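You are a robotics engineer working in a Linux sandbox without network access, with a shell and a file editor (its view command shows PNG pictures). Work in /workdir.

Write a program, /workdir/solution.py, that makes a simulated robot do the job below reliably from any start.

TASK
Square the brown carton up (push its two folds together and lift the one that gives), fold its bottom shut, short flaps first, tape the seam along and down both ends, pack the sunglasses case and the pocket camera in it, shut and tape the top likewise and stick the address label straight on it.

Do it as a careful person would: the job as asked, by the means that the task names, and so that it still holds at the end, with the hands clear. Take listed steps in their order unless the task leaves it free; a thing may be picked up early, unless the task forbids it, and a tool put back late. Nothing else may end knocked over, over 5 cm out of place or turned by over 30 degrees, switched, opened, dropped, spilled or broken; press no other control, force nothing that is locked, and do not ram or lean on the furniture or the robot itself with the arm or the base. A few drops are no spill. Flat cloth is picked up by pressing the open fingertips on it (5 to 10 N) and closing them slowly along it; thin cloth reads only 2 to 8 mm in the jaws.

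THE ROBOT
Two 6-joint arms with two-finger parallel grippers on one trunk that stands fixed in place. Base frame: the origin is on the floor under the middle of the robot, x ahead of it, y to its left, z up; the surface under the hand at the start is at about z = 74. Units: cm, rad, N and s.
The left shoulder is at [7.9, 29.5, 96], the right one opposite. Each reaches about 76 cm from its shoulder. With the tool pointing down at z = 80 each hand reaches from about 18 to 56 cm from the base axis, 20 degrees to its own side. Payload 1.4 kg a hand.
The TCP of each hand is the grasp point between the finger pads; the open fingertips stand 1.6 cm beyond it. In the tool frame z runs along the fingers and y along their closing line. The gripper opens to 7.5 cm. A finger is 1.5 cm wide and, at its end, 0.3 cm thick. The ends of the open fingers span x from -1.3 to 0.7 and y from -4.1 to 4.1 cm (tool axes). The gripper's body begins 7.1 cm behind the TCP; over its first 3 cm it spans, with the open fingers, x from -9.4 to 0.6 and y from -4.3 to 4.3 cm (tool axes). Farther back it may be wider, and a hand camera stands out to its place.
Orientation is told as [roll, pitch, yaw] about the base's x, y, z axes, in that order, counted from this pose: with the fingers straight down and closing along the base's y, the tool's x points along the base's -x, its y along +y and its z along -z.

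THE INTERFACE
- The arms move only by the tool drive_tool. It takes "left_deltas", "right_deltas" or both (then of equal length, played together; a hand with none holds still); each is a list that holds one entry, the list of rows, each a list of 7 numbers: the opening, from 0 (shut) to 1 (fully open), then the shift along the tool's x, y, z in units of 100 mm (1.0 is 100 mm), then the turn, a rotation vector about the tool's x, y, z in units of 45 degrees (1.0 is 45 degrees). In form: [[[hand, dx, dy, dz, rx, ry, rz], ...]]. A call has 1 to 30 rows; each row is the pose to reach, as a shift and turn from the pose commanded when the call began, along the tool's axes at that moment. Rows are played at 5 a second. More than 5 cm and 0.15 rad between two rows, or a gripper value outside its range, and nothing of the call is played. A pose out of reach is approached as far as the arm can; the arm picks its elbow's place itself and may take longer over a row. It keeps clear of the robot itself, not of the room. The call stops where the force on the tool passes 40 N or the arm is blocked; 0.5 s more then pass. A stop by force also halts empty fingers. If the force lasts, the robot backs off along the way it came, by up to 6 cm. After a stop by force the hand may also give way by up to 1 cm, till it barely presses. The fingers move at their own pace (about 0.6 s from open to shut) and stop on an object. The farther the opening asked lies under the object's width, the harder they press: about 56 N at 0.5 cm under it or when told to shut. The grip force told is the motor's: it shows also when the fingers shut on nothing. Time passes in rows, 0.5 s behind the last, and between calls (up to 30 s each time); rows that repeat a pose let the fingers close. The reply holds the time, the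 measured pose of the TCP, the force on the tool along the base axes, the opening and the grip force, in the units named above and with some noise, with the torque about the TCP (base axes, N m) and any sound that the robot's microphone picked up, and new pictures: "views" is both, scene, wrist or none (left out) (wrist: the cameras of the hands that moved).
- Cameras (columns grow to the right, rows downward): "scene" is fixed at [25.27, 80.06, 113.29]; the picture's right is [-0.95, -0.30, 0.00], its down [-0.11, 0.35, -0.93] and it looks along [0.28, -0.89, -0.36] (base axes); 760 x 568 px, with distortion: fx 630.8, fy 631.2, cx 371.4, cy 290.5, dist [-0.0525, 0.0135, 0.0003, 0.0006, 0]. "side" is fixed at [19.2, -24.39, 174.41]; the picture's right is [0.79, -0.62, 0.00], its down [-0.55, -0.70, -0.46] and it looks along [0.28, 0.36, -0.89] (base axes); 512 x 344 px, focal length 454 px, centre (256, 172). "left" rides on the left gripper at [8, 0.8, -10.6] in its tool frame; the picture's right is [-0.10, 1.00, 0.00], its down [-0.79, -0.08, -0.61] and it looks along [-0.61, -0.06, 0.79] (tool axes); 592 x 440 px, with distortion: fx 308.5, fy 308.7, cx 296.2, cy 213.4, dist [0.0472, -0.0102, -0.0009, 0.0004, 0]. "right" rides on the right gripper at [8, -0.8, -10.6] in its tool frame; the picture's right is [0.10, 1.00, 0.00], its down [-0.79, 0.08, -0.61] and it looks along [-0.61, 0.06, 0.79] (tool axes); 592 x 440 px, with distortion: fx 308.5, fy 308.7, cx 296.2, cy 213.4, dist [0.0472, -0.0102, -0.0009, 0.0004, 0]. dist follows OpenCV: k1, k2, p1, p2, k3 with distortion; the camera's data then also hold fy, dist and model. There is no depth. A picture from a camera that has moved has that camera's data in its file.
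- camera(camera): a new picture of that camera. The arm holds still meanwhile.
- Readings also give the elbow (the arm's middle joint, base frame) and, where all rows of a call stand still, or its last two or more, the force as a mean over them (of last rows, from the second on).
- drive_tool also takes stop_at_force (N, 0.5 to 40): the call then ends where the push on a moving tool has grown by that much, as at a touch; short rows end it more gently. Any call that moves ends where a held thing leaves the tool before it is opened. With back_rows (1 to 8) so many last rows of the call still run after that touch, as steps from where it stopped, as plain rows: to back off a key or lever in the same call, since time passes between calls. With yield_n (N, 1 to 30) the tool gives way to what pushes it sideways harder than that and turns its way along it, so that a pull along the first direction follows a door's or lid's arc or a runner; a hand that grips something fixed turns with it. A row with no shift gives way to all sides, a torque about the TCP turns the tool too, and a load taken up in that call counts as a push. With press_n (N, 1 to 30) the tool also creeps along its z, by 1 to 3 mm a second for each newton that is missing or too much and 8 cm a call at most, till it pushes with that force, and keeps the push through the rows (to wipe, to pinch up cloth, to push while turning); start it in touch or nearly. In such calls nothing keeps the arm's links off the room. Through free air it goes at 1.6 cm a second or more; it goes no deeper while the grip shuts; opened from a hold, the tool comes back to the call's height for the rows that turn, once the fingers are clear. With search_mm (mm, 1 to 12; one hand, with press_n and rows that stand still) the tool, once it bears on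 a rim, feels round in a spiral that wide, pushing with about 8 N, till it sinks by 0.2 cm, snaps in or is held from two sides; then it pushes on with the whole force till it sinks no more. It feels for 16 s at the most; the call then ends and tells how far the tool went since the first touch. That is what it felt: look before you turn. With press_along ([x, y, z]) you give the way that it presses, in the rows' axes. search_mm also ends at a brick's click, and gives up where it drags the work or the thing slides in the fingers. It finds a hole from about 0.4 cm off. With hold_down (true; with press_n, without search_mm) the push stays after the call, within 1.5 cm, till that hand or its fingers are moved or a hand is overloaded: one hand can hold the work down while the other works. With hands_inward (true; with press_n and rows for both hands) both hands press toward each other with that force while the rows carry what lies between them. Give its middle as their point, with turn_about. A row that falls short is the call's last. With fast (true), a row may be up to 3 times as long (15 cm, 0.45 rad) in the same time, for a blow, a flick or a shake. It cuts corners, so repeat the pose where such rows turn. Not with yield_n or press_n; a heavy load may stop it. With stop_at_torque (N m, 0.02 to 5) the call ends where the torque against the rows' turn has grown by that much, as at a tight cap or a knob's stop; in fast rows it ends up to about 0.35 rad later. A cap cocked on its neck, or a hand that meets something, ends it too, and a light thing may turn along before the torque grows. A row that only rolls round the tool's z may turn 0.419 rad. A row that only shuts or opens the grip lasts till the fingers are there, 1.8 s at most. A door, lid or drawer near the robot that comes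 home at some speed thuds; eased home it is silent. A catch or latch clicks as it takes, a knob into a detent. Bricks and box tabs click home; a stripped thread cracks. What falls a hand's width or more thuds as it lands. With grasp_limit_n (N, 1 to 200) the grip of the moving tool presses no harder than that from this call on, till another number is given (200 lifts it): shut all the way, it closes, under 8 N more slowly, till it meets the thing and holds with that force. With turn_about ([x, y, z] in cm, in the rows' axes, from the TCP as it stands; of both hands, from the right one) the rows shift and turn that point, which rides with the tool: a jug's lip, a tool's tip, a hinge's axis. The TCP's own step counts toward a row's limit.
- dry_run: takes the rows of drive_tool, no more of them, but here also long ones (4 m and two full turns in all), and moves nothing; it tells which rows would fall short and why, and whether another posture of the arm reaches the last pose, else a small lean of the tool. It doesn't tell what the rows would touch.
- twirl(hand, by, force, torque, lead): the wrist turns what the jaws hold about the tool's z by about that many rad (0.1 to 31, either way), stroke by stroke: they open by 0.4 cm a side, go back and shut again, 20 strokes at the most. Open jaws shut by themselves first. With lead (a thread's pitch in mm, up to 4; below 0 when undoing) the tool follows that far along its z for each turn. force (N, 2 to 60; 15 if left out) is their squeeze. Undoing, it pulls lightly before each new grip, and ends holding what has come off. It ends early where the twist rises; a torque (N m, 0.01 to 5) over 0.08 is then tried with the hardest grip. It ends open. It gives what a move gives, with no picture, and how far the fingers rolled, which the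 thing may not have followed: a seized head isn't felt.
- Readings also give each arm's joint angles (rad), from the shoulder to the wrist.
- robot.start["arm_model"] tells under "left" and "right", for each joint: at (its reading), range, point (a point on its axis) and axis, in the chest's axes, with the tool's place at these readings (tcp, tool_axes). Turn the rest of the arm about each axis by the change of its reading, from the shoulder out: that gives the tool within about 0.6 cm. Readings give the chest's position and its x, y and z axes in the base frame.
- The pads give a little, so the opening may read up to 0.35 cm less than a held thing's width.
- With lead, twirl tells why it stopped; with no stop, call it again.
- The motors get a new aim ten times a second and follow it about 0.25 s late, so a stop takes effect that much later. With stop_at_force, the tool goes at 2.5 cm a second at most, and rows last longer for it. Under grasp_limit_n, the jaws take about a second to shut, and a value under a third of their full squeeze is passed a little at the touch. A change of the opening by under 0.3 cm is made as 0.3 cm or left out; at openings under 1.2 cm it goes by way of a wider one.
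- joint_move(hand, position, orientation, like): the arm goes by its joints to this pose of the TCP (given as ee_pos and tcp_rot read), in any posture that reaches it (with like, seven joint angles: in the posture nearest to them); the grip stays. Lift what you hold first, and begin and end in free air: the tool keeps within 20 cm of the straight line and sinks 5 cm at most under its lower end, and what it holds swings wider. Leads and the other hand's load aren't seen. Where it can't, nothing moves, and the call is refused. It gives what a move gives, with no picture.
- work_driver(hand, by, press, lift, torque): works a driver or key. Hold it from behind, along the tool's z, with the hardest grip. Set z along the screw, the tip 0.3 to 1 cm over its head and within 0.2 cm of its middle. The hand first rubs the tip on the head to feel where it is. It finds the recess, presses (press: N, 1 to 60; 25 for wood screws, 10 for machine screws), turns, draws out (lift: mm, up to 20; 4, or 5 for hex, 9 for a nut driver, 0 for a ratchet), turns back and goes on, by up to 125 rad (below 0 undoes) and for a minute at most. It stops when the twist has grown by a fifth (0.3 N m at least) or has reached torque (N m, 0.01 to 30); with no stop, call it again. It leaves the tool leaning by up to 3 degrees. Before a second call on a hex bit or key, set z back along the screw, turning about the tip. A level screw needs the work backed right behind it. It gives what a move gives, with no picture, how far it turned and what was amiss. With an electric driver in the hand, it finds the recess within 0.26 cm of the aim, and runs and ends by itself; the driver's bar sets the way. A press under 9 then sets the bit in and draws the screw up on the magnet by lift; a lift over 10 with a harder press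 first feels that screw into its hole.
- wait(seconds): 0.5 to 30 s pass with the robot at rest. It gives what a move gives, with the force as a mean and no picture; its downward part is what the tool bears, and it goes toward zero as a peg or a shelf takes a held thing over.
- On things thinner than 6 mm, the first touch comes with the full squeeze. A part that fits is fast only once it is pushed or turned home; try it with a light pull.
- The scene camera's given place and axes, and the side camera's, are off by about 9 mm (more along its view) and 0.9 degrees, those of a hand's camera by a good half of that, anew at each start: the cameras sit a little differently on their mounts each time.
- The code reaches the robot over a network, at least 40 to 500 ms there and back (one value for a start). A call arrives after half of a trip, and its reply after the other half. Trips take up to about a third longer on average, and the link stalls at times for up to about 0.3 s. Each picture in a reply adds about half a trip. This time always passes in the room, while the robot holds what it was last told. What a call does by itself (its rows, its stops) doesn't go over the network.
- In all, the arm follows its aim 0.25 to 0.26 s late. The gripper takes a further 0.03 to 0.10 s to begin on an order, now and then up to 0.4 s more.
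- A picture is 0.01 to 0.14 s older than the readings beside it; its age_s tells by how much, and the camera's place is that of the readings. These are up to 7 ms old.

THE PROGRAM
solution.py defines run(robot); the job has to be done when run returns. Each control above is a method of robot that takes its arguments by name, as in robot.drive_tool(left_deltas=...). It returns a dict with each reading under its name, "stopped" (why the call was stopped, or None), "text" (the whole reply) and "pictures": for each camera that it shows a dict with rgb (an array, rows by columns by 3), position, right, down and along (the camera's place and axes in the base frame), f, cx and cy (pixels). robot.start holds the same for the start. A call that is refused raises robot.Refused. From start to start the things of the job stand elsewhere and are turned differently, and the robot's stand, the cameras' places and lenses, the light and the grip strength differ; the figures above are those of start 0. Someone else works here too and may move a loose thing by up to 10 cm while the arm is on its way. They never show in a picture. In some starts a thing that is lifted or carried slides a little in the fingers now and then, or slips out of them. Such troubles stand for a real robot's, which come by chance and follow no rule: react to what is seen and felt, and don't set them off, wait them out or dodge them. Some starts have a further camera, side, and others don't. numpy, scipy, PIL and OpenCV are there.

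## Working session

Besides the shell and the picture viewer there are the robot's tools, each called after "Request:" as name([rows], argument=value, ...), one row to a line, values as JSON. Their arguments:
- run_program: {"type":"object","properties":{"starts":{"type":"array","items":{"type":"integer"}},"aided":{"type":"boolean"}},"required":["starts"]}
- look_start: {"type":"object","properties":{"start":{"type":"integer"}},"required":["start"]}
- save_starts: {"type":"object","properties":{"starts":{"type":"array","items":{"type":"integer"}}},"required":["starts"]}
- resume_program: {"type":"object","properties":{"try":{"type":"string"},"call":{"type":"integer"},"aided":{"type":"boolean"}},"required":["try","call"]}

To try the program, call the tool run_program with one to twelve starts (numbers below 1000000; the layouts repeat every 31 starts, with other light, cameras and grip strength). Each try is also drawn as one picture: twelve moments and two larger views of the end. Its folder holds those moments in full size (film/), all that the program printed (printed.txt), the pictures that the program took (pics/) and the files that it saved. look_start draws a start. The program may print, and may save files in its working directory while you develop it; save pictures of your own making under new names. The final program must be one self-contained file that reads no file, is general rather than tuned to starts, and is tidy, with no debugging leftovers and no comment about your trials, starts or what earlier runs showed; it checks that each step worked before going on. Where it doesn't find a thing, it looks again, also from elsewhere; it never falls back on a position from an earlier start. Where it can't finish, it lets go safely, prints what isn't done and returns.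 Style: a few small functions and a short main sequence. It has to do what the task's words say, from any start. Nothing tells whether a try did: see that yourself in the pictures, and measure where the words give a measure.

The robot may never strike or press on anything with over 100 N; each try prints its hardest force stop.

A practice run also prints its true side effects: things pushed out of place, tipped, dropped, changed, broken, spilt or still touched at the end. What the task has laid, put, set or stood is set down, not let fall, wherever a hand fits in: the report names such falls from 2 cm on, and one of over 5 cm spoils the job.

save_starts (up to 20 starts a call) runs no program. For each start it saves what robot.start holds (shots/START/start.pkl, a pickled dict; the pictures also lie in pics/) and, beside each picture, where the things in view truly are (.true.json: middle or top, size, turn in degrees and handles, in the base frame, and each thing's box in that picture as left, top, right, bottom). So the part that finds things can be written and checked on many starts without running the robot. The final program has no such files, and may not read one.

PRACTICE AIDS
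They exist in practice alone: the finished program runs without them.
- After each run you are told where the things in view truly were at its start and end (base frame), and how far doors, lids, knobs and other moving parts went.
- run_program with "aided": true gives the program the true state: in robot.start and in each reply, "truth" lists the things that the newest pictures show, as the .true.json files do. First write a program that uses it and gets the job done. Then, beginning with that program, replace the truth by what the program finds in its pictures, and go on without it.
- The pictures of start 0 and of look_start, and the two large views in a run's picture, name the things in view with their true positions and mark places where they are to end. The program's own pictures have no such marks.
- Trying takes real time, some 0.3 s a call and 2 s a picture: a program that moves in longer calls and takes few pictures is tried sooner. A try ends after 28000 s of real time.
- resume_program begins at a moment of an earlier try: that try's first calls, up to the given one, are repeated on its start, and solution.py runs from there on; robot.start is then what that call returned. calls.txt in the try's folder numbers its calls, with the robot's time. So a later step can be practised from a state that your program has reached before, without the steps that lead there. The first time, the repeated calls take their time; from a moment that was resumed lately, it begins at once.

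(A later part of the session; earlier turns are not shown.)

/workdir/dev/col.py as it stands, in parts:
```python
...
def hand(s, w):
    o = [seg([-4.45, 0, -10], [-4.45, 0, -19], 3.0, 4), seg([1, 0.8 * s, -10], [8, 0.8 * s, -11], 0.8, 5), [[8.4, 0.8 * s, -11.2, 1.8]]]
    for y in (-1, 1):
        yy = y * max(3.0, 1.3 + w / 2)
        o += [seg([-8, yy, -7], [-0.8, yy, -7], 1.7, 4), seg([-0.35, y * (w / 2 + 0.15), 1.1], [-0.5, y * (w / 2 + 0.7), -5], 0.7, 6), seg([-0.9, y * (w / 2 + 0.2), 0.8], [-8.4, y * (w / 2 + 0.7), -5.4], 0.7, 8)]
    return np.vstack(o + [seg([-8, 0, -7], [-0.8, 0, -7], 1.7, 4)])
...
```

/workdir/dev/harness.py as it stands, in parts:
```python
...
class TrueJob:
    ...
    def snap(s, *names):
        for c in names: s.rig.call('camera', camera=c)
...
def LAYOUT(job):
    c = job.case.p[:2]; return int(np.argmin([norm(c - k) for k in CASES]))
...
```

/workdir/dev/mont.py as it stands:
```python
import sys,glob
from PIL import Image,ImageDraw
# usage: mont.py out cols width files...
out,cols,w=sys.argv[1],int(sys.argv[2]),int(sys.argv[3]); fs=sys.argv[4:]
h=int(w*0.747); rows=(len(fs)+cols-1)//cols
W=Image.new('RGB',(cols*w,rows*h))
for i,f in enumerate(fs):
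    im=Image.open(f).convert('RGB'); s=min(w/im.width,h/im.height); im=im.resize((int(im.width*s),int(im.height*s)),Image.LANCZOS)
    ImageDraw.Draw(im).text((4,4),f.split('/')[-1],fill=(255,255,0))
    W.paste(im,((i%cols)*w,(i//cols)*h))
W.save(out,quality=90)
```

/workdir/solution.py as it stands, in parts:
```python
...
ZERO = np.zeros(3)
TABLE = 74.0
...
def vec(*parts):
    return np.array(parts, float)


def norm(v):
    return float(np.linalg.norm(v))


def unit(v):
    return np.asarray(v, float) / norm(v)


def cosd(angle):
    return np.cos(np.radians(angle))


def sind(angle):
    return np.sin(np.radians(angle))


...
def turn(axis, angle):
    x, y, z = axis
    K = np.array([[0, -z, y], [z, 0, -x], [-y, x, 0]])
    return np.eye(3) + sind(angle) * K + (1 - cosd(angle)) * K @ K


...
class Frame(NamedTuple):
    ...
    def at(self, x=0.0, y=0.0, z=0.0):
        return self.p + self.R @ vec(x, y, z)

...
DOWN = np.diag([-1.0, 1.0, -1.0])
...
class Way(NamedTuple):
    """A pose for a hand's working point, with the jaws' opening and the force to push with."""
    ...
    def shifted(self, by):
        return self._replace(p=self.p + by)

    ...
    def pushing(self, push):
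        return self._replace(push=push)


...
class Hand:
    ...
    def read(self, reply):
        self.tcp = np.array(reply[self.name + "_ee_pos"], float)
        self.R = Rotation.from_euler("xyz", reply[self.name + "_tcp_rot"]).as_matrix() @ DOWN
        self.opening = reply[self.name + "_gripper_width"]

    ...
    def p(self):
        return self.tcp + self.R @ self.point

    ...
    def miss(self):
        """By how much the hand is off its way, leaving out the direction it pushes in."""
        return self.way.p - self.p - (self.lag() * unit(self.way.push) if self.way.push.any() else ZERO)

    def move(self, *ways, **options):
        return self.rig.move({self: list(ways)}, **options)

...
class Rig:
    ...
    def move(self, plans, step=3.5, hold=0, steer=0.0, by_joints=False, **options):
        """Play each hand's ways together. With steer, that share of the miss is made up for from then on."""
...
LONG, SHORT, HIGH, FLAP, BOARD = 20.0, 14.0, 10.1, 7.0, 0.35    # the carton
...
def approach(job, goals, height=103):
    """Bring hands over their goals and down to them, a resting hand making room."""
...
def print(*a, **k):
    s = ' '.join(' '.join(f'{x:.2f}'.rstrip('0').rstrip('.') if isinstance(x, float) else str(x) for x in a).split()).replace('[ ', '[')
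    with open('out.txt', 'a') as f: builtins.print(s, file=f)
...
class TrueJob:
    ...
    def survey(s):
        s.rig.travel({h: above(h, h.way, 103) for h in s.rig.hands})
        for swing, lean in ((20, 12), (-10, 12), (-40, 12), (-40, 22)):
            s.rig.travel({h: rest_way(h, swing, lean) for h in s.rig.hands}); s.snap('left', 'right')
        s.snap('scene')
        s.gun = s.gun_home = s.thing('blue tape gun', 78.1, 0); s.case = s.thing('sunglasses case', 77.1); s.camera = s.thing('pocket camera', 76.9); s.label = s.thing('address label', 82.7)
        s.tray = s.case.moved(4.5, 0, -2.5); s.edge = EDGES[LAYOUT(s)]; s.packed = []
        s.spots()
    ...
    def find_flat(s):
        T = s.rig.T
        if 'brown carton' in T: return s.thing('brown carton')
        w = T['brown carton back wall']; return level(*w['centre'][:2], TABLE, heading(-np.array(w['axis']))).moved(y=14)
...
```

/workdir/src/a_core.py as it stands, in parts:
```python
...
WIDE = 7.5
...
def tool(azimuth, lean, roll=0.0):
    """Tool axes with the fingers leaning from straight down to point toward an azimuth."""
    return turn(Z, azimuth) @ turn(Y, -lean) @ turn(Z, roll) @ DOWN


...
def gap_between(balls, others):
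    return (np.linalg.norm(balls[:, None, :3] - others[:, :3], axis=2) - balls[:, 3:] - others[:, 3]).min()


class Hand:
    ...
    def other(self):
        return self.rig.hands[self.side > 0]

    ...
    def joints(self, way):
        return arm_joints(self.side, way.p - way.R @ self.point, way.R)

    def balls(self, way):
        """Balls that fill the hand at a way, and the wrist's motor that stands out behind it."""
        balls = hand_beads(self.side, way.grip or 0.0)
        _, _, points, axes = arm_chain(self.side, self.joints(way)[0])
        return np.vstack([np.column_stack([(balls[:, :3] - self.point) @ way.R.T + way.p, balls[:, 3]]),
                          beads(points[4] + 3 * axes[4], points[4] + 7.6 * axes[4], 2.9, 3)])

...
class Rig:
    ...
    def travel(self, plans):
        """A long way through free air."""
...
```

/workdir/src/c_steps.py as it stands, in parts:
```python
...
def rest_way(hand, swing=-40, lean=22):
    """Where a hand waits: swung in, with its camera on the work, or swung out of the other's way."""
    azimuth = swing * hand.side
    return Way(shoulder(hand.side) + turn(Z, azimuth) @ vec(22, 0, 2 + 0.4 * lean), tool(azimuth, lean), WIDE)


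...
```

Request:
run_program(starts=[0,14], aided=true)

```text
start 0: the program ran to its end; ended at 191 s after 116 calls; force stops 1, the hardest at 40 N; side effects: none; picture: runs/057_start0/film.png
truly, at the start (base frame, cm): brown carton middle [47.4, 25.4, 74.2], turned -90.0 degrees; sunglasses case middle [64.2, -14.2, 77.1], turned 96.0 degrees; brown carton inside top [42.9, 25.4, 81.3], turned -90.0 degrees; pocket camera middle [72.4, -13.2, 76.9], turned 96.0 degrees; address label middle [52.5, -15.5, 82.7], turned 96.0 degrees; brown carton front bottom flap middle [38.7, 25.4, 74.2], turned to 0.0 degrees (shut 90.0, open 0.0); brown carton left bottom flap middle [39.1, 28.5, 74.8], turned to 0.0 degrees (shut 90.0, open 0.0); brown carton back bottom flap middle [38.7, 11.5, 75.1], turned to 0.0 degrees (shut 90.0, open 0.0); brown carton left wall middle [47.4, 28.4, 74.8], turned to 2.0 degrees (shut 90.0, open 0.0); brown carton back wall middle [47.4, 11.4, 75.1], turned to 178.0 degrees (shut 90.0, open 0.0); brown carton left top flap middle [55.6, 28.4, 74.8], turned to 0.0 degrees (shut 90.0, open 0.0); brown carton front top flap middle [56.0, 25.4, 74.2], turned to 0.0 degrees (shut 90.0, open 0.0); brown carton back top flap middle [56.0, 11.4, 75.1], turned to 0.0 degrees (shut 90.0, open 0.0); brown carton right top flap middle [55.6, 8.4, 74.4], turned to -0.0 degrees (shut 90.0, open 0.0); blue tape gun middle [51.2, 46.6, 78.1], turned 6.0 degrees; tape gun board middle [51.9, 46.6, 74.6], turned -84.0 degrees
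truly, at the end (base frame, cm): brown carton middle [46.9, 26.9, 74.2], turned -84.0 degrees; sunglasses case middle [64.2, -14.2, 77.1], turned 96.0 degrees; brown carton inside top [42.5, 26.5, 81.4], turned -84.0 degrees; pocket camera middle [72.4, -13.2, 76.9], turned 96.0 degrees; address label middle [52.5, -15.5, 82.7], turned 96.0 degrees; brown carton back bottom flap middle [39.8, 12.1, 75.1], turned to 0.0 degrees (shut 90.0, open 0.0); brown carton front bottom flap middle [38.3, 26.0, 74.2], turned to -0.2 degrees (shut 90.0, open 0.0); brown carton right bottom flap middle [40.5, 9.2, 74.4], turned to -0.0 degrees (shut 90.0, open 0.0); brown carton left bottom flap middle [38.4, 29.1, 74.8], turned to 0.6 degrees (shut 90.0, open 0.0); label feeder middle [49.9, -15.8, 78.9], turned 96.0 degrees; brown carton back wall middle [48.3, 13.0, 75.1], turned to 178.0 degrees (shut 90.0, open 0.0); brown carton right wall middle [48.7, 10.0, 74.4], turned to 2.0 degrees (shut 90.0, open 0.0); brown carton left wall middle [46.6, 29.9, 74.8], turned to 2.0 degrees (shut 90.0, open 0.0)
truly, parts that move: brown carton front bottom flap turns from 90 (shut) to 0 (open) degrees: 0 at the start, -0.4 to 0 on the way, -0.2 at the end; brown carton left bottom flap turns from 90 (shut) to 0 (open) degrees: 0 at the start, 0 to 0.8 on the way, 0.6 at the end; brown carton back bottom flap turns from 90 (shut) to 0 (open) degrees: 0 at the start, 0 to 0 on the way, 0 at the end; brown carton left wall turns from 90 (shut) to 0 (open) degrees: 2 at the start, 2 to 12 on the way, 2 at the end; brown carton back wall turns from 90 (shut) to 0 (open) degrees: 178 at the start, 168 to 178 on the way, 178 at the end; brown carton left top flap turns from 90 (shut) to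 0 (open) degrees: 0 at the start, 0 to 0 on the way, 0 at the end; brown carton front top flap turns from 90 (shut) to 0 (open) degrees: 0 at the start, 0 to 0 on the way, 0 at the end; brown carton back top flap turns from 90 (shut) to 0 (open) degrees: 0 at the start, 0 to 0 on the way, 0 at the end

start 14: the program ran to its end; ended at 163 s after 93 calls; force stops 1, the hardest at 40 N; side effects: none; picture: runs/057_start14/film.png
truly, at the start (base frame, cm): brown carton middle [51.9, 15.9, 74.2], turned -91.0 degrees; sunglasses case middle [50.3, -18.1, 77.1], turned -93.0 degrees; brown carton inside top [47.4, 16.0, 81.3], turned -91.0 degrees; pocket camera middle [42.0, -17.7, 76.9], turned -93.0 degrees; address label middle [62.1, -18.6, 82.7], turned -93.0 degrees; brown carton front bottom flap middle [43.2, 16.0, 74.2], turned to 0.0 degrees (shut 90.0, open 0.0); brown carton left bottom flap middle [43.7, 19.0, 74.8], turned to 0.0 degrees (shut 90.0, open 0.0); brown carton back bottom flap middle [43.1, 2.0, 75.1], turned to 0.0 degrees (shut 90.0, open 0.0); brown carton right bottom flap middle [43.4, -1.0, 74.4], turned to -0.0 degrees (shut 90.0, open 0.0); brown carton left wall middle [51.9, 18.9, 74.8], turned to 2.0 degrees (shut 90.0, open 0.0); brown carton back wall middle [51.7, 1.9, 75.1], turned to 178.0 degrees (shut 90.0, open 0.0); brown carton right wall middle [51.7, -1.1, 74.4], turned to 2.0 degrees (shut 90.0, open 0.0); brown carton left top flap middle [60.2, 18.8, 74.8], turned to 0.0 degrees (shut 90.0, open 0.0); blue tape gun middle [48.8, 36.2, 78.1], turned -3.0 degrees; brown carton front top flap middle [60.5, 15.8, 74.2], turned to 0.0 degrees (shut 90.0, open 0.0); brown carton back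 top flap middle [60.3, 1.8, 75.1], turned to 0.0 degrees (shut 90.0, open 0.0)
truly, at the end (base frame, cm): brown carton middle [52.1, 14.4, 74.2], turned -93.0 degrees; sunglasses case middle [50.3, -19.6, 77.1], turned -92.0 degrees; brown carton inside top [47.6, 14.6, 81.3], turned -93.0 degrees; pocket camera middle [42.1, -17.6, 76.9], turned -93.0 degrees; address label middle [62.2, -18.6, 82.7], turned -93.0 degrees; brown carton left bottom flap middle [44.0, 17.8, 74.8], turned to 0.0 degrees (shut 90.0, open 0.0); brown carton front bottom flap middle [43.5, 14.8, 74.2], turned to 0.0 degrees (shut 90.0, open 0.0); brown carton back bottom flap middle [42.8, 0.8, 75.0], turned to 0.3 degrees (shut 90.0, open 0.0); brown carton right bottom flap middle [43.0, -2.2, 74.4], turned to 0.1 degrees (shut 90.0, open 0.0); brown carton left wall middle [52.2, 17.4, 74.8], turned to 2.0 degrees (shut 90.0, open 0.0)
truly, parts that move: brown carton front bottom flap turns from 90 (shut) to 0 (open) degrees: 0 at the start, 0 to 0 on the way, 0 at the end; brown carton left bottom flap turns from 90 (shut) to 0 (open) degrees: 0 at the start, 0 to 0 on the way, 0 at the end; brown carton back bottom flap turns from 90 (shut) to 0 (open) degrees: 0 at the start, 0 to 0.5 on the way, 0.3 at the end; brown carton right bottom flap turns from 90 (shut) to 0 (open) degrees: -0 at the start, -0 to 0.1 on the way, 0.1 at the end; brown carton left wall turns from 90 (shut) to 0 (open) degrees: 2 at the start, 2 to 2 on the way, 2 at the end; brown carton back wall turns from 90 (shut) to 0 (open) degrees: 178 at the start, 178 to 178 on the way, 178 at the end; brown carton right wall turns from 90 (shut) to 0 (open) degrees: 2 at the start, 2 to 2 on the way, 2 at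 the end; brown carton left top flap turns from 90 (shut) to 0 (open) degrees: 0 at the start, 0 to 0 on the way, 0 at the end
```

```bash
cd /workdir; for r in 057_start0 057_start14; do echo $r; grep -v "^ *File\|^    " runs/$r/out.txt | cut -c1-170 | head -32; done
```

```text
057_start0
spots [37.8 5.5 74. ] [39.8 3.5 74. ]
[23] push 0 7 33.31 L[46.2 36.1 74.1]e[0.1 0.1 -0. ] R[46.5 2.8 75.2]e[0.1 -0.8 -0.1] C[47.6,26.3,74.2]y-91t0 lw=2
[24] push 13 8 33.24 L[46.3 36.1 74.1]e[0.1 0.2 -0. ] R[45.8 2.9 76.6]e[0.7 -0.6 1. ] C[47.4,26.2,74.6]y-92t2 lw=2
[25] push 13 14 32.82 L[46.2 35.9 74.1]e[0.2 0.4 -0. ] R[45.8 3.1 76.7]e[0.7 -0.8 0.9] C[47.4,26.2,74.6]y-92t2 lw=2
[26] push 13 20 32.3 L[46.2 35.6 74.1]e[0.2 0.6 -0. ] R[45.7 3.4 76.8]e[0.8 -1.1 0.8] C[47.3,26.2,74.2]y-92t0 lw=8
[27] push 20 13 32.78 L[46.2 35.9 74.1]e[0.1 0.3 -0. ] R[45.9 3.4 78.1]e[0.6 -0.5 1.1] C[47.4,26.2,74.4]y-91t1 lw=11
[28] push 28 11 32.98 L[46.2 36. 74.1]e[0.2 0.3 -0. ] R[45.6 3.4 79.2]e[0.9 0.2 1.6] C[47.3,26.2,74.7]y-92t3 lw=11
[29] push 40 7 33.25 L[46.3 36.1 74.1]e[0.1 0.1 -0. ] R[46. 3.7 81.3]e[0.6 1.4 1.8] C[47.4,26.2,75.4]y-91t7 lw=11
[30] push 4 3 33.63 L[46.3 36.3 74.1]e[0. -0. -0.] R[46.4 2.7 75.6]e[0.1 -0.6 -0.1] C[47.6,26.3,74.2]y-91t0 lw=4
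[33] locked C[47.3,26.1,74.2]y-89t0 lw=2
[42] push 0 7 33.48 L[38.2 36.5 74.3]e[0. 0.1 -0. ] R[43.1 3.4 75.1]e[0.1 -0.6 -0. ] C[47.7,26.7,74.2]y-91t0 lw=2
[43] push 13 8 33.4 L[38.2 36.5 74.4]e[0. 0.1 -0. ] R[42.7 3.4 76.7]e[0.5 -0.4 0.9] C[47.5,26.6,74.6]y-91t3 lw=2
[44] push 13 14 32.98 L[38.2 36.2 74.3]e[0.1 0.3 -0. ] R[42.7 3.7 76.7]e[0.5 -0.6 0.9] C[47.5,26.6,74.6]y-91t3 lw=2
[45] push 13 22 32.48 L[38.1 36. 74.3]e[0.2 0.6 0. ] R[42.6 3.9 76.8]e[0.6 -0.9 0.8] C[47.5,26.6,74.6]y-92t3 lw=2
[46] push 20 13 33.1 L[38.2 36.3 74.3]e[0. 0.3 -0. ] R[42.7 3.7 77.8]e[0.4 -0.2 1.4] C[47.6,26.6,74.9]y-91t4 lw=2
[47] push 28 11 33.23 L[38.3 36.4 74.3]e[0. 0.2 0. ] R[42.8 3.8 79.4]e[0.3 0.5 1.5] C[47.6,26.7,75.4]y-91t7 lw=2
[48] push 40 7 33.47 L[38.2 36.5 74.4]e[0. 0.1 -0. ] R[43. 4.2 81.6]e[0.2 1.7 1.5] C[47.6,26.8,76.1]y-91t11 lw=2
[49] push 4 3 33.76 L[38.3 36.6 74.3]e[0. -0. -0.] R[43.1 3.2 75.5]e[0.1 -0.4 0. ] C[47.6,26.7,74.3]y-91t1 lw=2
[52] locked C[47.2,26.6,74.2]y-89t0 lw=2
[61] push 0 7 28.28 L[37.7 35. 74.4]e[0.6 1.6 -0. ] R[42.7 7.3 76.9]e[0.5 -4. -1.5] C[47.0,26.0,74.2]y-86t0 lw=2
[62] push 4 3 30.35 L[37.7 35.1 74.4]e[0.5 1.4 -0. ] R[42.8 5.2 76. ]e[0.3 -2. -0.2] C[47.0,26.0,74.2]y-86t0 lw=2
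[65] slipped C[47.0,26.0,74.2]y-86t0 lw=2
[74] push 0 7 33.27 L[45.3 36.6 74.1]e[0.1 0.1 -0. ] R[47.5 3.5 75.4]e[0.2 -0.7 -0.2] C[47.0,26.9,74.2]y-86t0 lw=2
[75] push 13 8 33.22 L[45.3 36.6 74.1]e[0.1 0.2 -0. ] R[46.9 3.5 76.6]e[0.8 -0.4 1.1] C[46.9,26.9,74.6]y-87t2 lw=2
[76] push 13 14 32.8 L[45.2 36.4 74.1]e[0.1 0.4 -0. ] R[46.9 3.8 76.7]e[0.8 -0.7 1. ] C[46.8,26.9,74.6]y-87t2 lw=2
[77] push 13 24 32.04 L[45.2 36.1 74.1]e[0.2 0.7 -0.1] R[46.7 4.2 76.9]e[0.9 -1.1 0.9] C[46.8,26.9,74.2]y-88t0 lw=8
[78] push 20 13 32.71 L[45.3 36.4 74.1]e[0.1 0.3 -0. ] R[46.9 4. 77.9]e[0.7 -0.4 1.4] C[46.9,26.8,74.2]y-87t0 lw=12
[79] push 28 11 32.92 L[45.3 36.5 74.1]e[0. 0.2 -0. ] R[46.6 4. 79.1]e[1. 0.3 1.9] C[46.8,26.8,74.6]y-88t2 lw=12
[80] push 40 7 33.25 L[45.3 36.7 74.1]e[0. 0.1 -0. ] R[46.9 4.4 81.6]e[0.6 1.5 1.7] C[46.9,26.8,75.3]y-87t7 lw=12
[81] push 4 3 33.6 L[45.4 36.8 74.1]e[0. -0. -0.] R[47.4 3.3 75.7]e[0.3 -0.5 -0. ] C[47.0,26.9,74.2]y-87t0 lw=4
[84] locked C[46.8,26.7,74.2]y-86t0 lw=2
[93] push 0 7 29.08 L[36.6 35.1 74.4]e[0.5 1.5 -0. ] R[42.9 6.9 76.6]e[1. -3.8 -1.3] C[47.0,26.4,74.2]y-84t0 lw=2
057_start14
spots [37.8 4. 74. ] [39.8 6.5 74. ]
[23] push 0 7 27.68 L[52.3 24.5 74.7]e[0.6 1.9 -0. ] R[53.9 -3. 77.1]e[0.6 -4.4 -1. ] C[51.6,14.6,74.2]y-90t0 lw=2
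[24] push 4 3 29.98 L[52.3 24.7 74.7]e[0.6 1.7 0. ] R[54.3 -5.1 76.6]e[0.1 -2.2 -0.1] C[51.6,14.6,74.2]y-90t0 lw=2
[27] slipped C[51.6,14.6,74.2]y-90t0 lw=2
[36] push 0 7 29.38 L[48.1 24.4 74.6]e[0.3 0.8 -0.1] R[48. -4.9 77.1]e[0.4 -3.8 -0.9] C[51.8,14.5,74.2]y-90t0 lw=2
[37] push 4 3 31.44 L[48.1 24.5 74.6]e[0.3 0.7 -0. ] R[48.1 -6.8 76.6]e[0.3 -1.9 0.1] C[51.8,14.5,74.2]y-90t0 lw=2
[40] slipped C[51.8,14.5,74.2]y-90t0 lw=2
[49] push 0 7 29.16 L[48.4 24.3 74.6]e[0.3 0.7 -0. ] R[47.4 -4.7 76.4]e[1.3 -4. -0.4] C[52.0,14.4,74.3]y-92t1 lw=2
[50] push 4 3 30.91 L[48.4 24.5 74.6]e[0.3 0.6 -0. ] R[47.5 -6.4 75.9]e[1.2 -2.3 0.5] C[52.0,14.4,74.3]y-92t1 lw=2
[53] slipped C[52.0,14.4,74.2]y-92t0 lw=2
[62] push 0 7 29.66 L[47.5 24.5 74.6]e[0.2 0.6 -0. ] R[44.8 -5. 76.1]e[2.2 -4. 0. ] C[52.7,14.5,74.3]y-95t1 lw=2
[63] push 4 3 30.8 L[47.4 24.5 74.6]e[0.3 0.5 -0. ] R[45. -6.2 75.8]e[2. -2.8 0.7] C[52.5,14.5,74.5]y-94t2 lw=2
[66] slipped C[52.4,14.4,74.2]y-94t0 lw=2
[75] STOP stopped in row 3 (right hand): the force on the tool passed its limit at 40 N (the readings are from after the stop); the commanded pose is now the measured one
[75] push 0 7 33.56 L[48.7 25.4 74.7]e[0. 0. 0.] R[46.5 -8.1 75.6]e[0. 0. 0.] C[52.8,14.9,74.5]y-96t2 lw=2
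[76] push 13 8 28.66 L[48.2 24.4 74.6]e[0.4 0.8 -0.1] R[46.9 -3.8 79.8]e[0.1 -4.6 -1.4] C[52.2,14.4,74.2]y-93t0 lw=2
[77] push 4 3 31.28 L[48.3 24.6 74.6]e[0.3 0.6 -0. ] R[47.1 -6.6 77.2]e[-0.1 -2.2 -0.9] C[52.2,14.4,74.2]y-93t0 lw=2
[80] slipped C[52.2,14.4,74.2]y-93t0 lw=2
[89] push 0 7 29.56 L[47.9 24.7 74.6]e[0.2 0.4 -0.1] R[45.6 -4.8 75.7]e[1.8 -3.8 0.1] C[52.6,14.5,74.5]y-94t2 lw=2
[90] push 4 3 30.01 L[48. 24.8 74.6]e[0.2 0.3 -0. ] R[45.5 -5.1 75.7]e[1.9 -3.5 0.6] C[52.6,14.5,74.5]y-94t2 lw=2
[93] slipped C[52.1,14.4,74.2]y-93t0 lw=2
Traceback (most recent call last): File "solution.py", line 1203, in run try: experiment(job) ~~~~~~~~~~^^^^^ File "solution.py", line 1215, in experiment step(job, f, *[
```

```bash
cd /workdir
cat > dev/x2.py <<'E'
def trial(job, lc, rc):
    rig, left, right = job.rig, job.rig.left, job.rig.right
    flat = job.find_flat(); across = flat.R[:, 1]
    def way(hand, lean, out, yaw):
        return Way(flat.at(-1, LONG / 2 if hand.side > 0 else -LONG / 2 - SHORT), flat.R @ turn(Z, yaw * hand.side) @ turn(Y, -out) @ turn(X, -hand.side * lean) @ DOWN, 0)
    ways = {left: way(left, *lc), right: way(right, *rc[:3])}; height = rc[3]
    beside = {hand: way.shifted(1.1 * hand.side * across) for hand, way in ways.items()}
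    if left.p[2] > 95: approach(job, {hand: way.shifted(2.5 * Z) for hand, way in beside.items()}, 92)
    else: rig.move({hand: way.shifted(2.5 * Z) for hand, way in beside.items()}, hold=1, steer=0.8)
    rig.move({hand: way.shifted(-0.9 * Z) for hand, way in beside.items()}, step=1, hold=2)
    zs = left.p[2] - 74, right.p[2] - 74
    ways = {hand: way.shifted((hand.p[2] - TABLE) * Z) for hand, way in ways.items()}
    for ahead in (-0.9, -0.3, 0.3):
        rig.move({left: ways[left].shifted(-ahead * across).pushing(-2 * across - 4 * Z), right: ways[right].shifted(ahead * across + height * Z).pushing(across)}, step=0.4, hold=1)
        right.bias = right.bias + 0.9 * right.miss()
    low, fold = ways[left]._replace(p=left.p), ways[right]._replace(p=right.p)
    def push(angle, newtons):
        top = fold.shifted(flat.R @ vec(0, 13.3 - 13.3 * cosd(angle), 13.3 * max(0, sind(angle) - 0.035)))
        line = newtons * unit(top.p - low.p)
        rig.move({left: low.pushing(line * (1, 1, 0) - 4 * Z), right: top.pushing(-line)}, step=0.7, hold=1)
        return norm(left.p - right.p)
    span = push(0, 7); out = [f'h{right.p[2] - 74 - zs[1]:.2f}']
    for F in (8, 14, 20, 26):
        if span < 31: out.append('slip'); break
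        span = push(12, F); out.append(f"{rig.T['brown carton left wall']['now']:.0f}/{rig.T['brown carton']['tilt']}")
        if rig.T['brown carton left wall']['now'] > 5: break
    print(lc, rc, *zs, *out, span)
    push(4, 3)
    rig.move({hand: hand.way.pushing(ZERO).shifted(3 * Z + 0.5 * hand.side * across) for hand in rig.hands})
def experiment(job):
    job.survey()
    for lc in ((19, 10, 0), (19, 10, 12), (19, 10, -12), (28, 10, 12), (12, 10, -12), (19, 25, 12)):
        for rc in ((0, 15, 0, 0.3), (6, 15, 0, 0.3), (12, 15, 0, 0.3), (19, 15, 12, 0.55)):
            trial(job, lc, rc)
E
dev/mk x2.py; sed -i 's/^def one(n):/M["Rig"].T0=1\ndef one(n):/' dev/mock; python3 -c "compile(open('/workdir/solution.py').read(),'s','exec')"
```

```text
(no output)
```

Request:
run_program(starts=[3], aided=true)

```text
start 3: the program ran to its end; ended at 329 s after 214 calls; force stops 0; side effects: none; picture: runs/058_start3/film.png
truly, at the start (base frame, cm): brown carton middle [42.8, 20.1, 74.2], turned -99.0 degrees; sunglasses case middle [43.6, -20.8, 77.1], turned -95.0 degrees; brown carton inside top [38.4, 20.8, 81.3], turned -99.0 degrees; pocket camera middle [35.3, -20.1, 76.9], turned -95.0 degrees; address label middle [55.3, -21.7, 82.7], turned -95.0 degrees; brown carton back bottom flap middle [32.2, 7.6, 75.1], turned to 0.0 degrees (shut 90.0, open 0.0); brown carton front bottom flap middle [34.3, 21.4, 74.2], turned to 0.0 degrees (shut 90.0, open 0.0); brown carton left bottom flap middle [35.1, 24.3, 74.8], turned to 0.0 degrees (shut 90.0, open 0.0); brown carton back wall middle [40.7, 6.3, 75.1], turned to 178.0 degrees (shut 90.0, open 0.0); brown carton left wall middle [43.3, 23.1, 74.8], turned to 2.0 degrees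 (shut 90.0, open 0.0); brown carton back top flap middle [49.2, 5.0, 75.1], turned to 0.0 degrees (shut 90.0, open 0.0); brown carton front top flap middle [51.3, 18.8, 74.2], turned to 0.0 degrees (shut 90.0, open 0.0); brown carton left top flap middle [51.4, 21.8, 74.8], turned to 0.0 degrees (shut 90.0, open 0.0); brown carton right top flap middle [48.4, 2.0, 74.4], turned to -0.0 degrees (shut 90.0, open 0.0); blue tape gun middle [45.5, 41.0, 78.1], turned 0.0 degrees; tape gun board middle [46.2, 41.0, 74.6], turned -90.0 degrees
truly, at the end (base frame, cm): brown carton middle [42.5, 11.5, 74.2], turned -94.0 degrees; sunglasses case middle [44.1, -21.5, 77.1], turned -98.0 degrees; brown carton inside top [38.0, 11.8, 81.3], turned -94.0 degrees; pocket camera middle [35.3, -20.5, 76.9], turned -94.0 degrees; address label middle [55.4, -21.9, 82.7], turned -94.0 degrees; brown carton left wall middle [42.7, 14.5, 74.8], turned to 2.0 degrees (shut 90.0, open 0.0); brown carton right bottom flap middle [33.2, -5.0, 74.4], turned to 0.0 degrees (shut 90.0, open 0.0); brown carton back wall middle [41.6, -2.5, 75.1], turned to 178.0 degrees (shut 90.0, open 0.0); brown carton left bottom flap middle [34.4, 15.0, 74.8], turned to 0.0 degrees (shut 90.0, open 0.0); brown carton back bottom flap middle [33.0, -1.9, 75.1], turned to 0.0 degrees (shut 90.0, open 0.0); brown carton left top flap middle [50.9, 14.0, 74.8], turned to 0.0 degrees (shut 90.0, open 0.0); brown carton front bottom flap middle [33.8, 12.0, 74.2], turned to 0.0 degrees (shut 90.0, open 0.0); lost property board middle [48.1, -21.5, 74.6], turned -94.0 degrees; brown carton back top flap middle [50.2, -3.0, 75.1], turned to 0.0 degrees (shut 90.0, open 0.0); brown carton front top flap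 middle [51.1, 10.9, 74.2], turned to 0.0 degrees (shut 90.0, open 0.0); tape gun board middle [46.2, 41.0, 74.6], turned -90.0 degrees
truly, parts that move: brown carton back bottom flap turns from 90 (shut) to 0 (open) degrees: 0 at the start, 0 to 0 on the way, 0 at the end; brown carton front bottom flap turns from 90 (shut) to 0 (open) degrees: 0 at the start, 0 to 0 on the way, 0 at the end; brown carton left bottom flap turns from 90 (shut) to 0 (open) degrees: 0 at the start, 0 to 0 on the way, 0 at the end; brown carton back wall turns from 90 (shut) to 0 (open) degrees: 178 at the start, 168.6 to 178 on the way, 178 at the end; brown carton left wall turns from 90 (shut) to 0 (open) degrees: 2 at the start, 2 to 11.4 on the way, 2 at the end; brown carton back top flap turns from 90 (shut) to 0 (open) degrees: 0 at the start, 0 to 0 on the way, 0 at the end; brown carton front top flap turns from 90 (shut) to 0 (open) degrees: 0 at the start, 0 to 0 on the way, 0 at the end; brown carton left top flap turns from 90 (shut) to 0 (open) degrees: 0 at the start, 0 to 0 on the way, 0 at the end
```

```bash
cd /workdir; dev/o 150
```

```text
/workdir/runs/058_start3
spots [36. 1.5 74. ] [38.5 3.5 74. ]
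(19, 10, 0) (0, 15, 0, 0.3) 0.13 0.44 h1.69 slip 26.86
(19, 10, 0) (6, 15, 0, 0.3) 0.13 0.3 h1.89 slip 27.03
(19, 10, 0) (12, 15, 0, 0.3) 0.11 0.18 h2.06 slip 27.19
(19, 10, 0) (19, 15, 12, 0.55) 0.15 0.02 h2.33 slip 26.8
(19, 10, 12) (0, 15, 0, 0.3) 0.13 0.34 h1.06 slip 29.05
(19, 10, 12) (6, 15, 0, 0.3) 0.13 0.3 h1.36 slip 29.46
(19, 10, 12) (12, 15, 0, 0.3) 0.13 -0.47 h0.46 2/3 2/3 2/3 2/3 33.6
(19, 10, 12) (19, 15, 12, 0.55) 0.14 -0.36 h0.64 2/4 3/3 11/0 33.84
(19, 10, -12) (0, 15, 0, 0.3) 0.13 0.38 h1.66 slip 27.25
(19, 10, -12) (6, 15, 0, 0.3) 0.14 0.28 h1.40 slip 28.84
(19, 10, -12) (12, 15, 0, 0.3) 0.13 0.71 h1.94 slip 29.1
(19, 10, -12) (19, 15, 12, 0.55) 0.12 0.48 h2.14 slip 29.83
(28, 10, 12) (0, 15, 0, 0.3) 0.18 0.82 h1.52 slip 29.03
(28, 10, 12) (6, 15, 0, 0.3) 0.17 0.74 h1.47 slip 29.29
(28, 10, 12) (12, 15, 0, 0.3) 0.17 0.69 h1.61 slip 29.84
(28, 10, 12) (19, 15, 12, 0.55) 0.16 0.49 h2.12 slip 30.01
(12, 10, -12) (0, 15, 0, 0.3) 0.1 0.81 h1.41 slip 28.94
(12, 10, -12) (6, 15, 0, 0.3) 0.08 0.75 h1.74 slip 28.81
(12, 10, -12) (12, 15, 0, 0.3) 0.09 0.68 h1.75 slip 29.62
(12, 10, -12) (19, 15, 12, 0.55) 0.08 0.48 h2.08 slip 29.83
(19, 25, 12) (0, 15, 0, 0.3) 0.29 0.81 h1.31 slip 28.56
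(19, 25, 12) (6, 15, 0, 0.3) 0.29 0.71 h1.44 slip 29.27
(19, 25, 12) (12, 15, 0, 0.3) 0.27 0.66 h1.87 slip 29.26
(19, 25, 12) (19, 15, 12, 0.55) 0.26 0.25 h2.03 slip 29.61
```

```bash
cd /workdir
python3 dev/mont.py tmp/m.jpg 4 470 $(ls runs/057_start0/pics/*_left.png | head -4) $(ls runs/057_start0/pics/*_right.png | head -4)  $(ls runs/057_start14/pics/*_left.png | sed -n '2p;3p') $(ls runs/057_start14/pics/*_right.png | sed -n '2p;3p')
```

```text
(no output)
```

View /workdir/tmp/m.jpg

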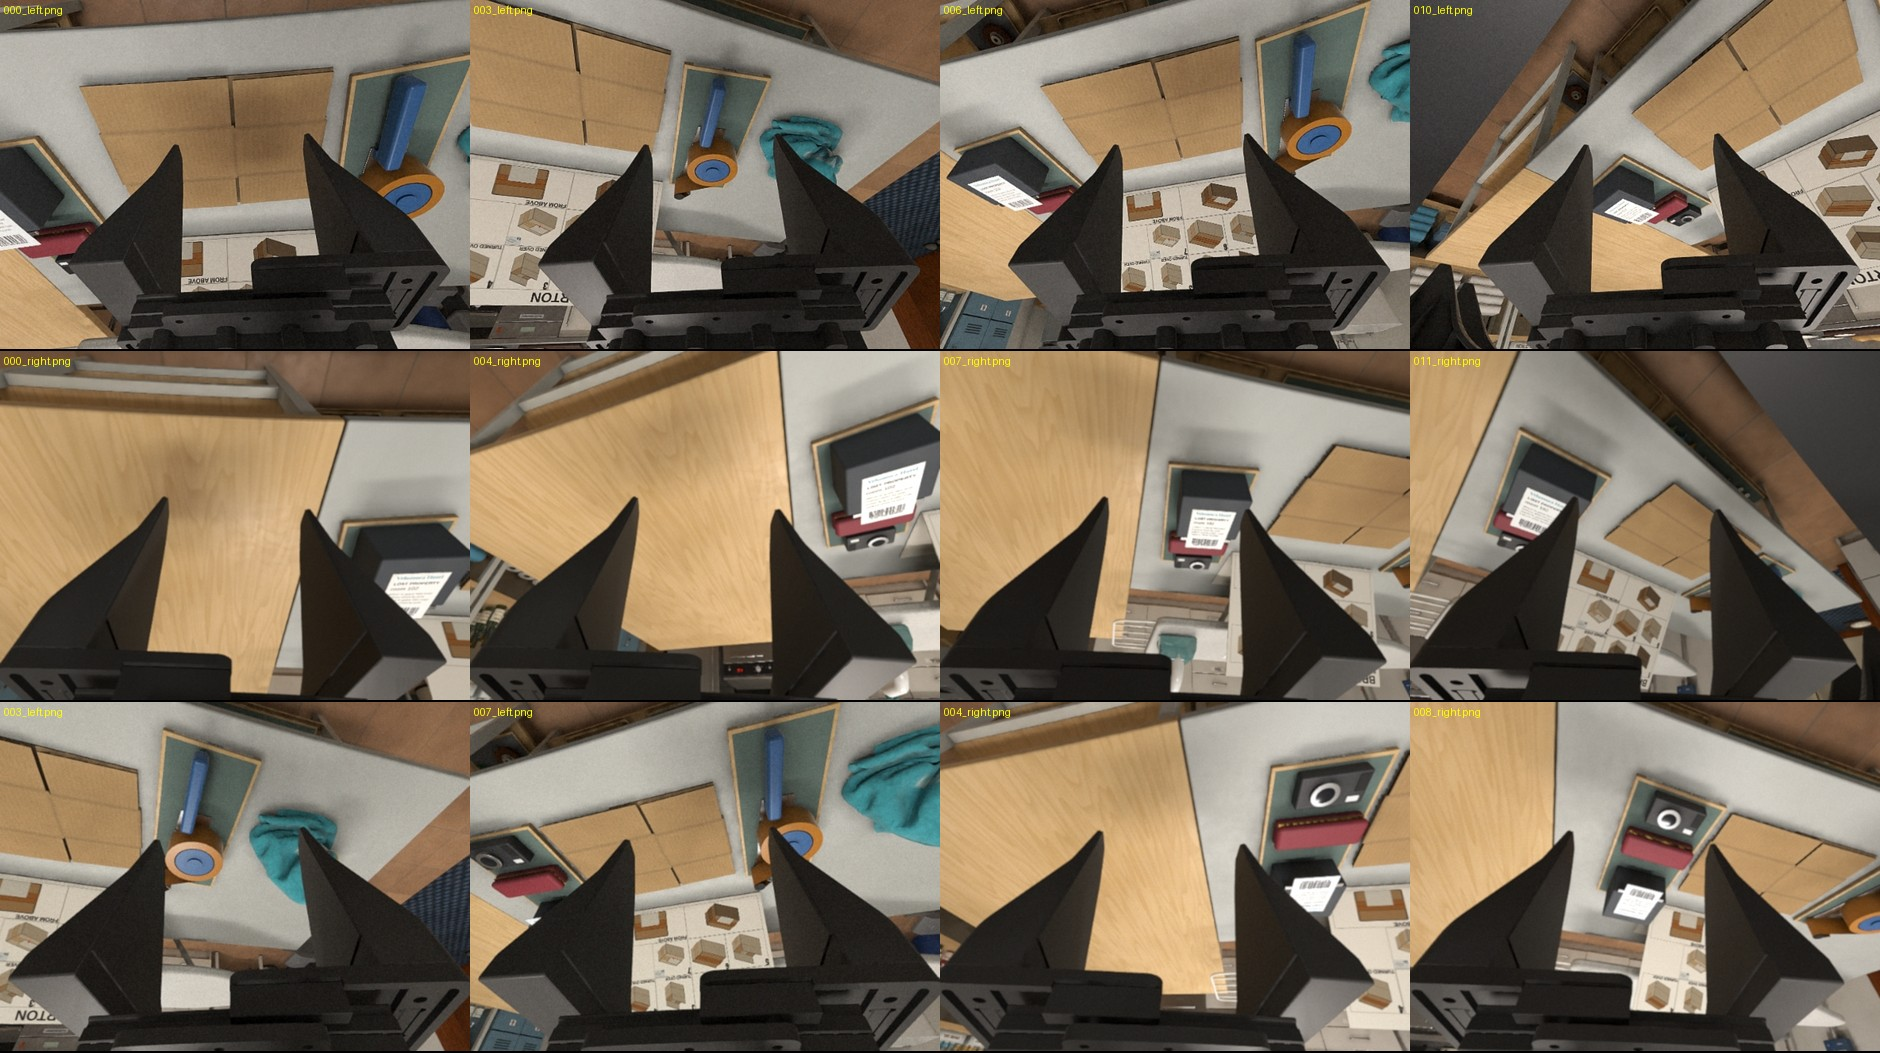

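```bash
cd /workdir; python3 - <<'E'
import pickle,glob,numpy as np
def load(r):
    f=open(glob.glob(f'runs/{r}*')[0]+'/replies.pkl','rb'); out={}
    while True:
        try: n,x=pickle.load(f); out[n]=x
        except EOFError: return out
R=load('058'); T={}
for n in sorted(R):
    if n<16: T.update({t['name']:t for t in R[n].get('truth') or []})
for k,t in T.items(): print(k,{a:b for a,b in t.items() if a not in('name','box','boxes','shut','open','now','unit') and a in ('centre','size','yaw','hinge','at','foot_top_z','point')})
print(T['brown carton back top flap']); print(list(R[3]))
E
ls runs/058*/pics | head -8; head -c 600 runs/058*/calls.txt
```

```text
brown carton {'centre': [42.8, 20.1, 74.2], 'size': [20.0, 10.1, 0.4], 'yaw': -99.0, 'foot_top_z': [74.0, 74.3]}
sunglasses case {'centre': [43.6, -20.8, 77.1], 'size': [14.0, 5.2, 3.8], 'yaw': -95.0, 'foot_top_z': [75.2, 79.0]}
brown carton inside {'size': [18.8, 12.8], 'yaw': -99.0}
pocket camera {'centre': [35.3, -20.1, 76.9], 'size': [9.6, 5.6, 3.4], 'yaw': -95.0, 'foot_top_z': [75.2, 78.6]}
address label {'centre': [55.3, -21.7, 82.7], 'size': [7.6, 11.4, 0.0], 'yaw': -95.0, 'foot_top_z': [82.6, 82.8]}
brown carton back bottom flap {'centre': [32.2, 7.6, 75.1]}
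brown carton front bottom flap {'centre': [34.3, 21.4, 74.2]}
brown carton left bottom flap {'centre': [35.1, 24.3, 74.8]}
brown carton back wall {'centre': [40.7, 6.3, 75.1]}
brown carton left wall {'centre': [43.3, 23.1, 74.8]}
brown carton back top flap {'centre': [49.2, 5.0, 75.1]}
brown carton left top flap {'centre': [51.4, 21.8, 74.8]}
brown carton front top flap {'centre': [51.3, 18.8, 74.2]}
brown carton right top flap {'centre': [48.4, 2.0, 74.4]}
blue tape gun {'centre': [45.5, 41.0, 78.1], 'size': [30.7, 12.5, 5.8], 'yaw': 0.0, 'foot_top_z': [75.2, 81.0]}
tape gun board {'centre': [46.2, 41.0, 74.6], 'size': [15.0, 33.0, 1.2], 'yaw': -90.0, 'foot_top_z': [74.0, 75.2]}
lost property board {'centre': [48.1, -21.2, 74.6], 'size': [17.0, 33.0, 1.2], 'yaw': -95.0, 'foot_top_z': [74.0, 75.2]}
teal t-shirt {'centre': [45.0, 63.1, 77.5]}
label feeder {'centre': [57.9, -21.9, 78.9], 'size': [12.0, 11.8, 7.5], 'yaw': -95.0, 'foot_top_z': [75.2, 82.7]}
brown carton right bottom flap {'centre': [32.1, 4.5, 74.4]}
brown carton right wall {'centre': [40.3, 3.3, 74.4]}
{'name': 'brown carton back top flap', 'centre': [49.2, 5.0, 75.1], 'handles': [[51.9, 4.5, 75.1]], 'moves': 'turns', 'axis': [0.15, 0.99, 0.0], 'pivot': [45.7, 5.5, 75.1], 'now': 0.0, 'shut_open': [90.0, 0.0]}
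['stopped', 'text', 'taken', 'truth']
000_left.json
000_left.png
000_right.json
000_right.png
000_scene.json
000_scene.png
000_side.json
000_side.png
1 1.3 s drive_tool
2 3.4 s drive_tool
3 3.5 s camera
4 3.7 s camera
5 5.4 s drive_tool
6 5.5 s camera
7 5.8 s camera
8 7.7 s drive_tool
9 7.8 s camera
10 8.0 s camera
11 9.1 s drive_tool
12 9.2 s camera
13 9.4 s camera
14 9.6 s camera
15 12.6 s drive_tool
16 14.5 s drive_tool
17 16.3 s drive_tool
18 18.4 s drive_tool
19 19.6 s drive_tool
20 20.9 s drive_tool
21 23.3 s drive_tool
22 25.1 s drive_tool
23 26.2 s drive_tool
24 27.4 s drive_tool
25 29.3 s drive_tool
26 31.1 s drive_tool
27 32.4 s drive_tool
28 33.6 s drive_tool
29 36.1 s drive_tool
30 37.9 s drive_tool
31 39.0 s drive_tool
32 40.3 
```

```bash
cd /workdir; cat > dev/x8.py <<'E'
def experiment(job):
    job.survey(); rig = job.rig
    flat = job.find_flat(); c = flat.at(0, -7)
    rng = np.random.default_rng(1)
    for hand in rig.hands:
        rig.travel({hand.other: rest_way(hand.other, 25)})
        ways = []
        while len(ways) < 26:
            az, slant, d, roll = rng.uniform(-180, 180), rng.uniform(15, 68), rng.uniform(34, 52), rng.uniform(-1, 1) * (100 if rng.random() < 0.6 else 20)
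            A = tool(az, slant, roll); R = A @ turn(Y, 17)
            w = Way(c - d * A[:, 2] + R @ vec(-8, 0, 12.2), R, WIDE)
            B = hand.balls(w)
            if hand.joints(w)[1] > 8 and (B[:, 2] - B[:, 3]).min() > 90 and (B[:, 0] + B[:, 3]).max() < 64 and gap_between(B, hand.other.balls(hand.other.way)) > 10 and w.p[0] > 20: ways.append(w)
        while ways:
            q = hand.joints(hand.way)[0]; k = int(np.argmin([norm(hand.joints(w)[0] - q) for w in ways])); w = ways.pop(k)
            if MOCK and LAYOUT(job) == 3: builtins.print(hand.joints(w)[0].round(), w.p.round())
            rig.move({hand: w}, by_joints=True, hold=4); job.snap(hand.name)
        rig.travel({hand: rest_way(hand)})
E
dev/mk x8.py; timeout 500 dev/mock 3 15 26 | awk 'NR%4==0 || !/\[/'
```

```text
[-60.  -6.  85.  93.  25.  49.] [ 22.  11. 102.]
[-21.   8.  82.  81.  -2.  94.] [37. 13. 97.]
[ -8.  19.  70.  87. -18. -44.] [39. 23. 96.]
[-42.  15.  80.  79.  14. -55.] [37. 13. 95.]
[-31. -33. 116.  68.   5.   4.] [25. 20. 97.]
[-39. -48. 124.  70.  12. -51.] [25. 24. 98.]
[34. -1. 92. 61. 18. 22.] [33. -7. 98.]
[ 69. -12. 122.  30. -22. -19.] [23. -1. 92.]
[23. -2. 99. 56. 30. 65.] [ 37. -11.  96.]
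[ 78.  15.  66.  83. -31.  54.] [ 26.   4. 104.]
[ 70. -24. 141.  15. -23.  83.] [27. -6. 93.]
[ 73.  26.  58.  81. -27. -87.] [23. 12. 97.]
[ 40.  37.  47.  80.  12. -63.] [38.  7. 95.]
calls 61 seconds 140.8
```

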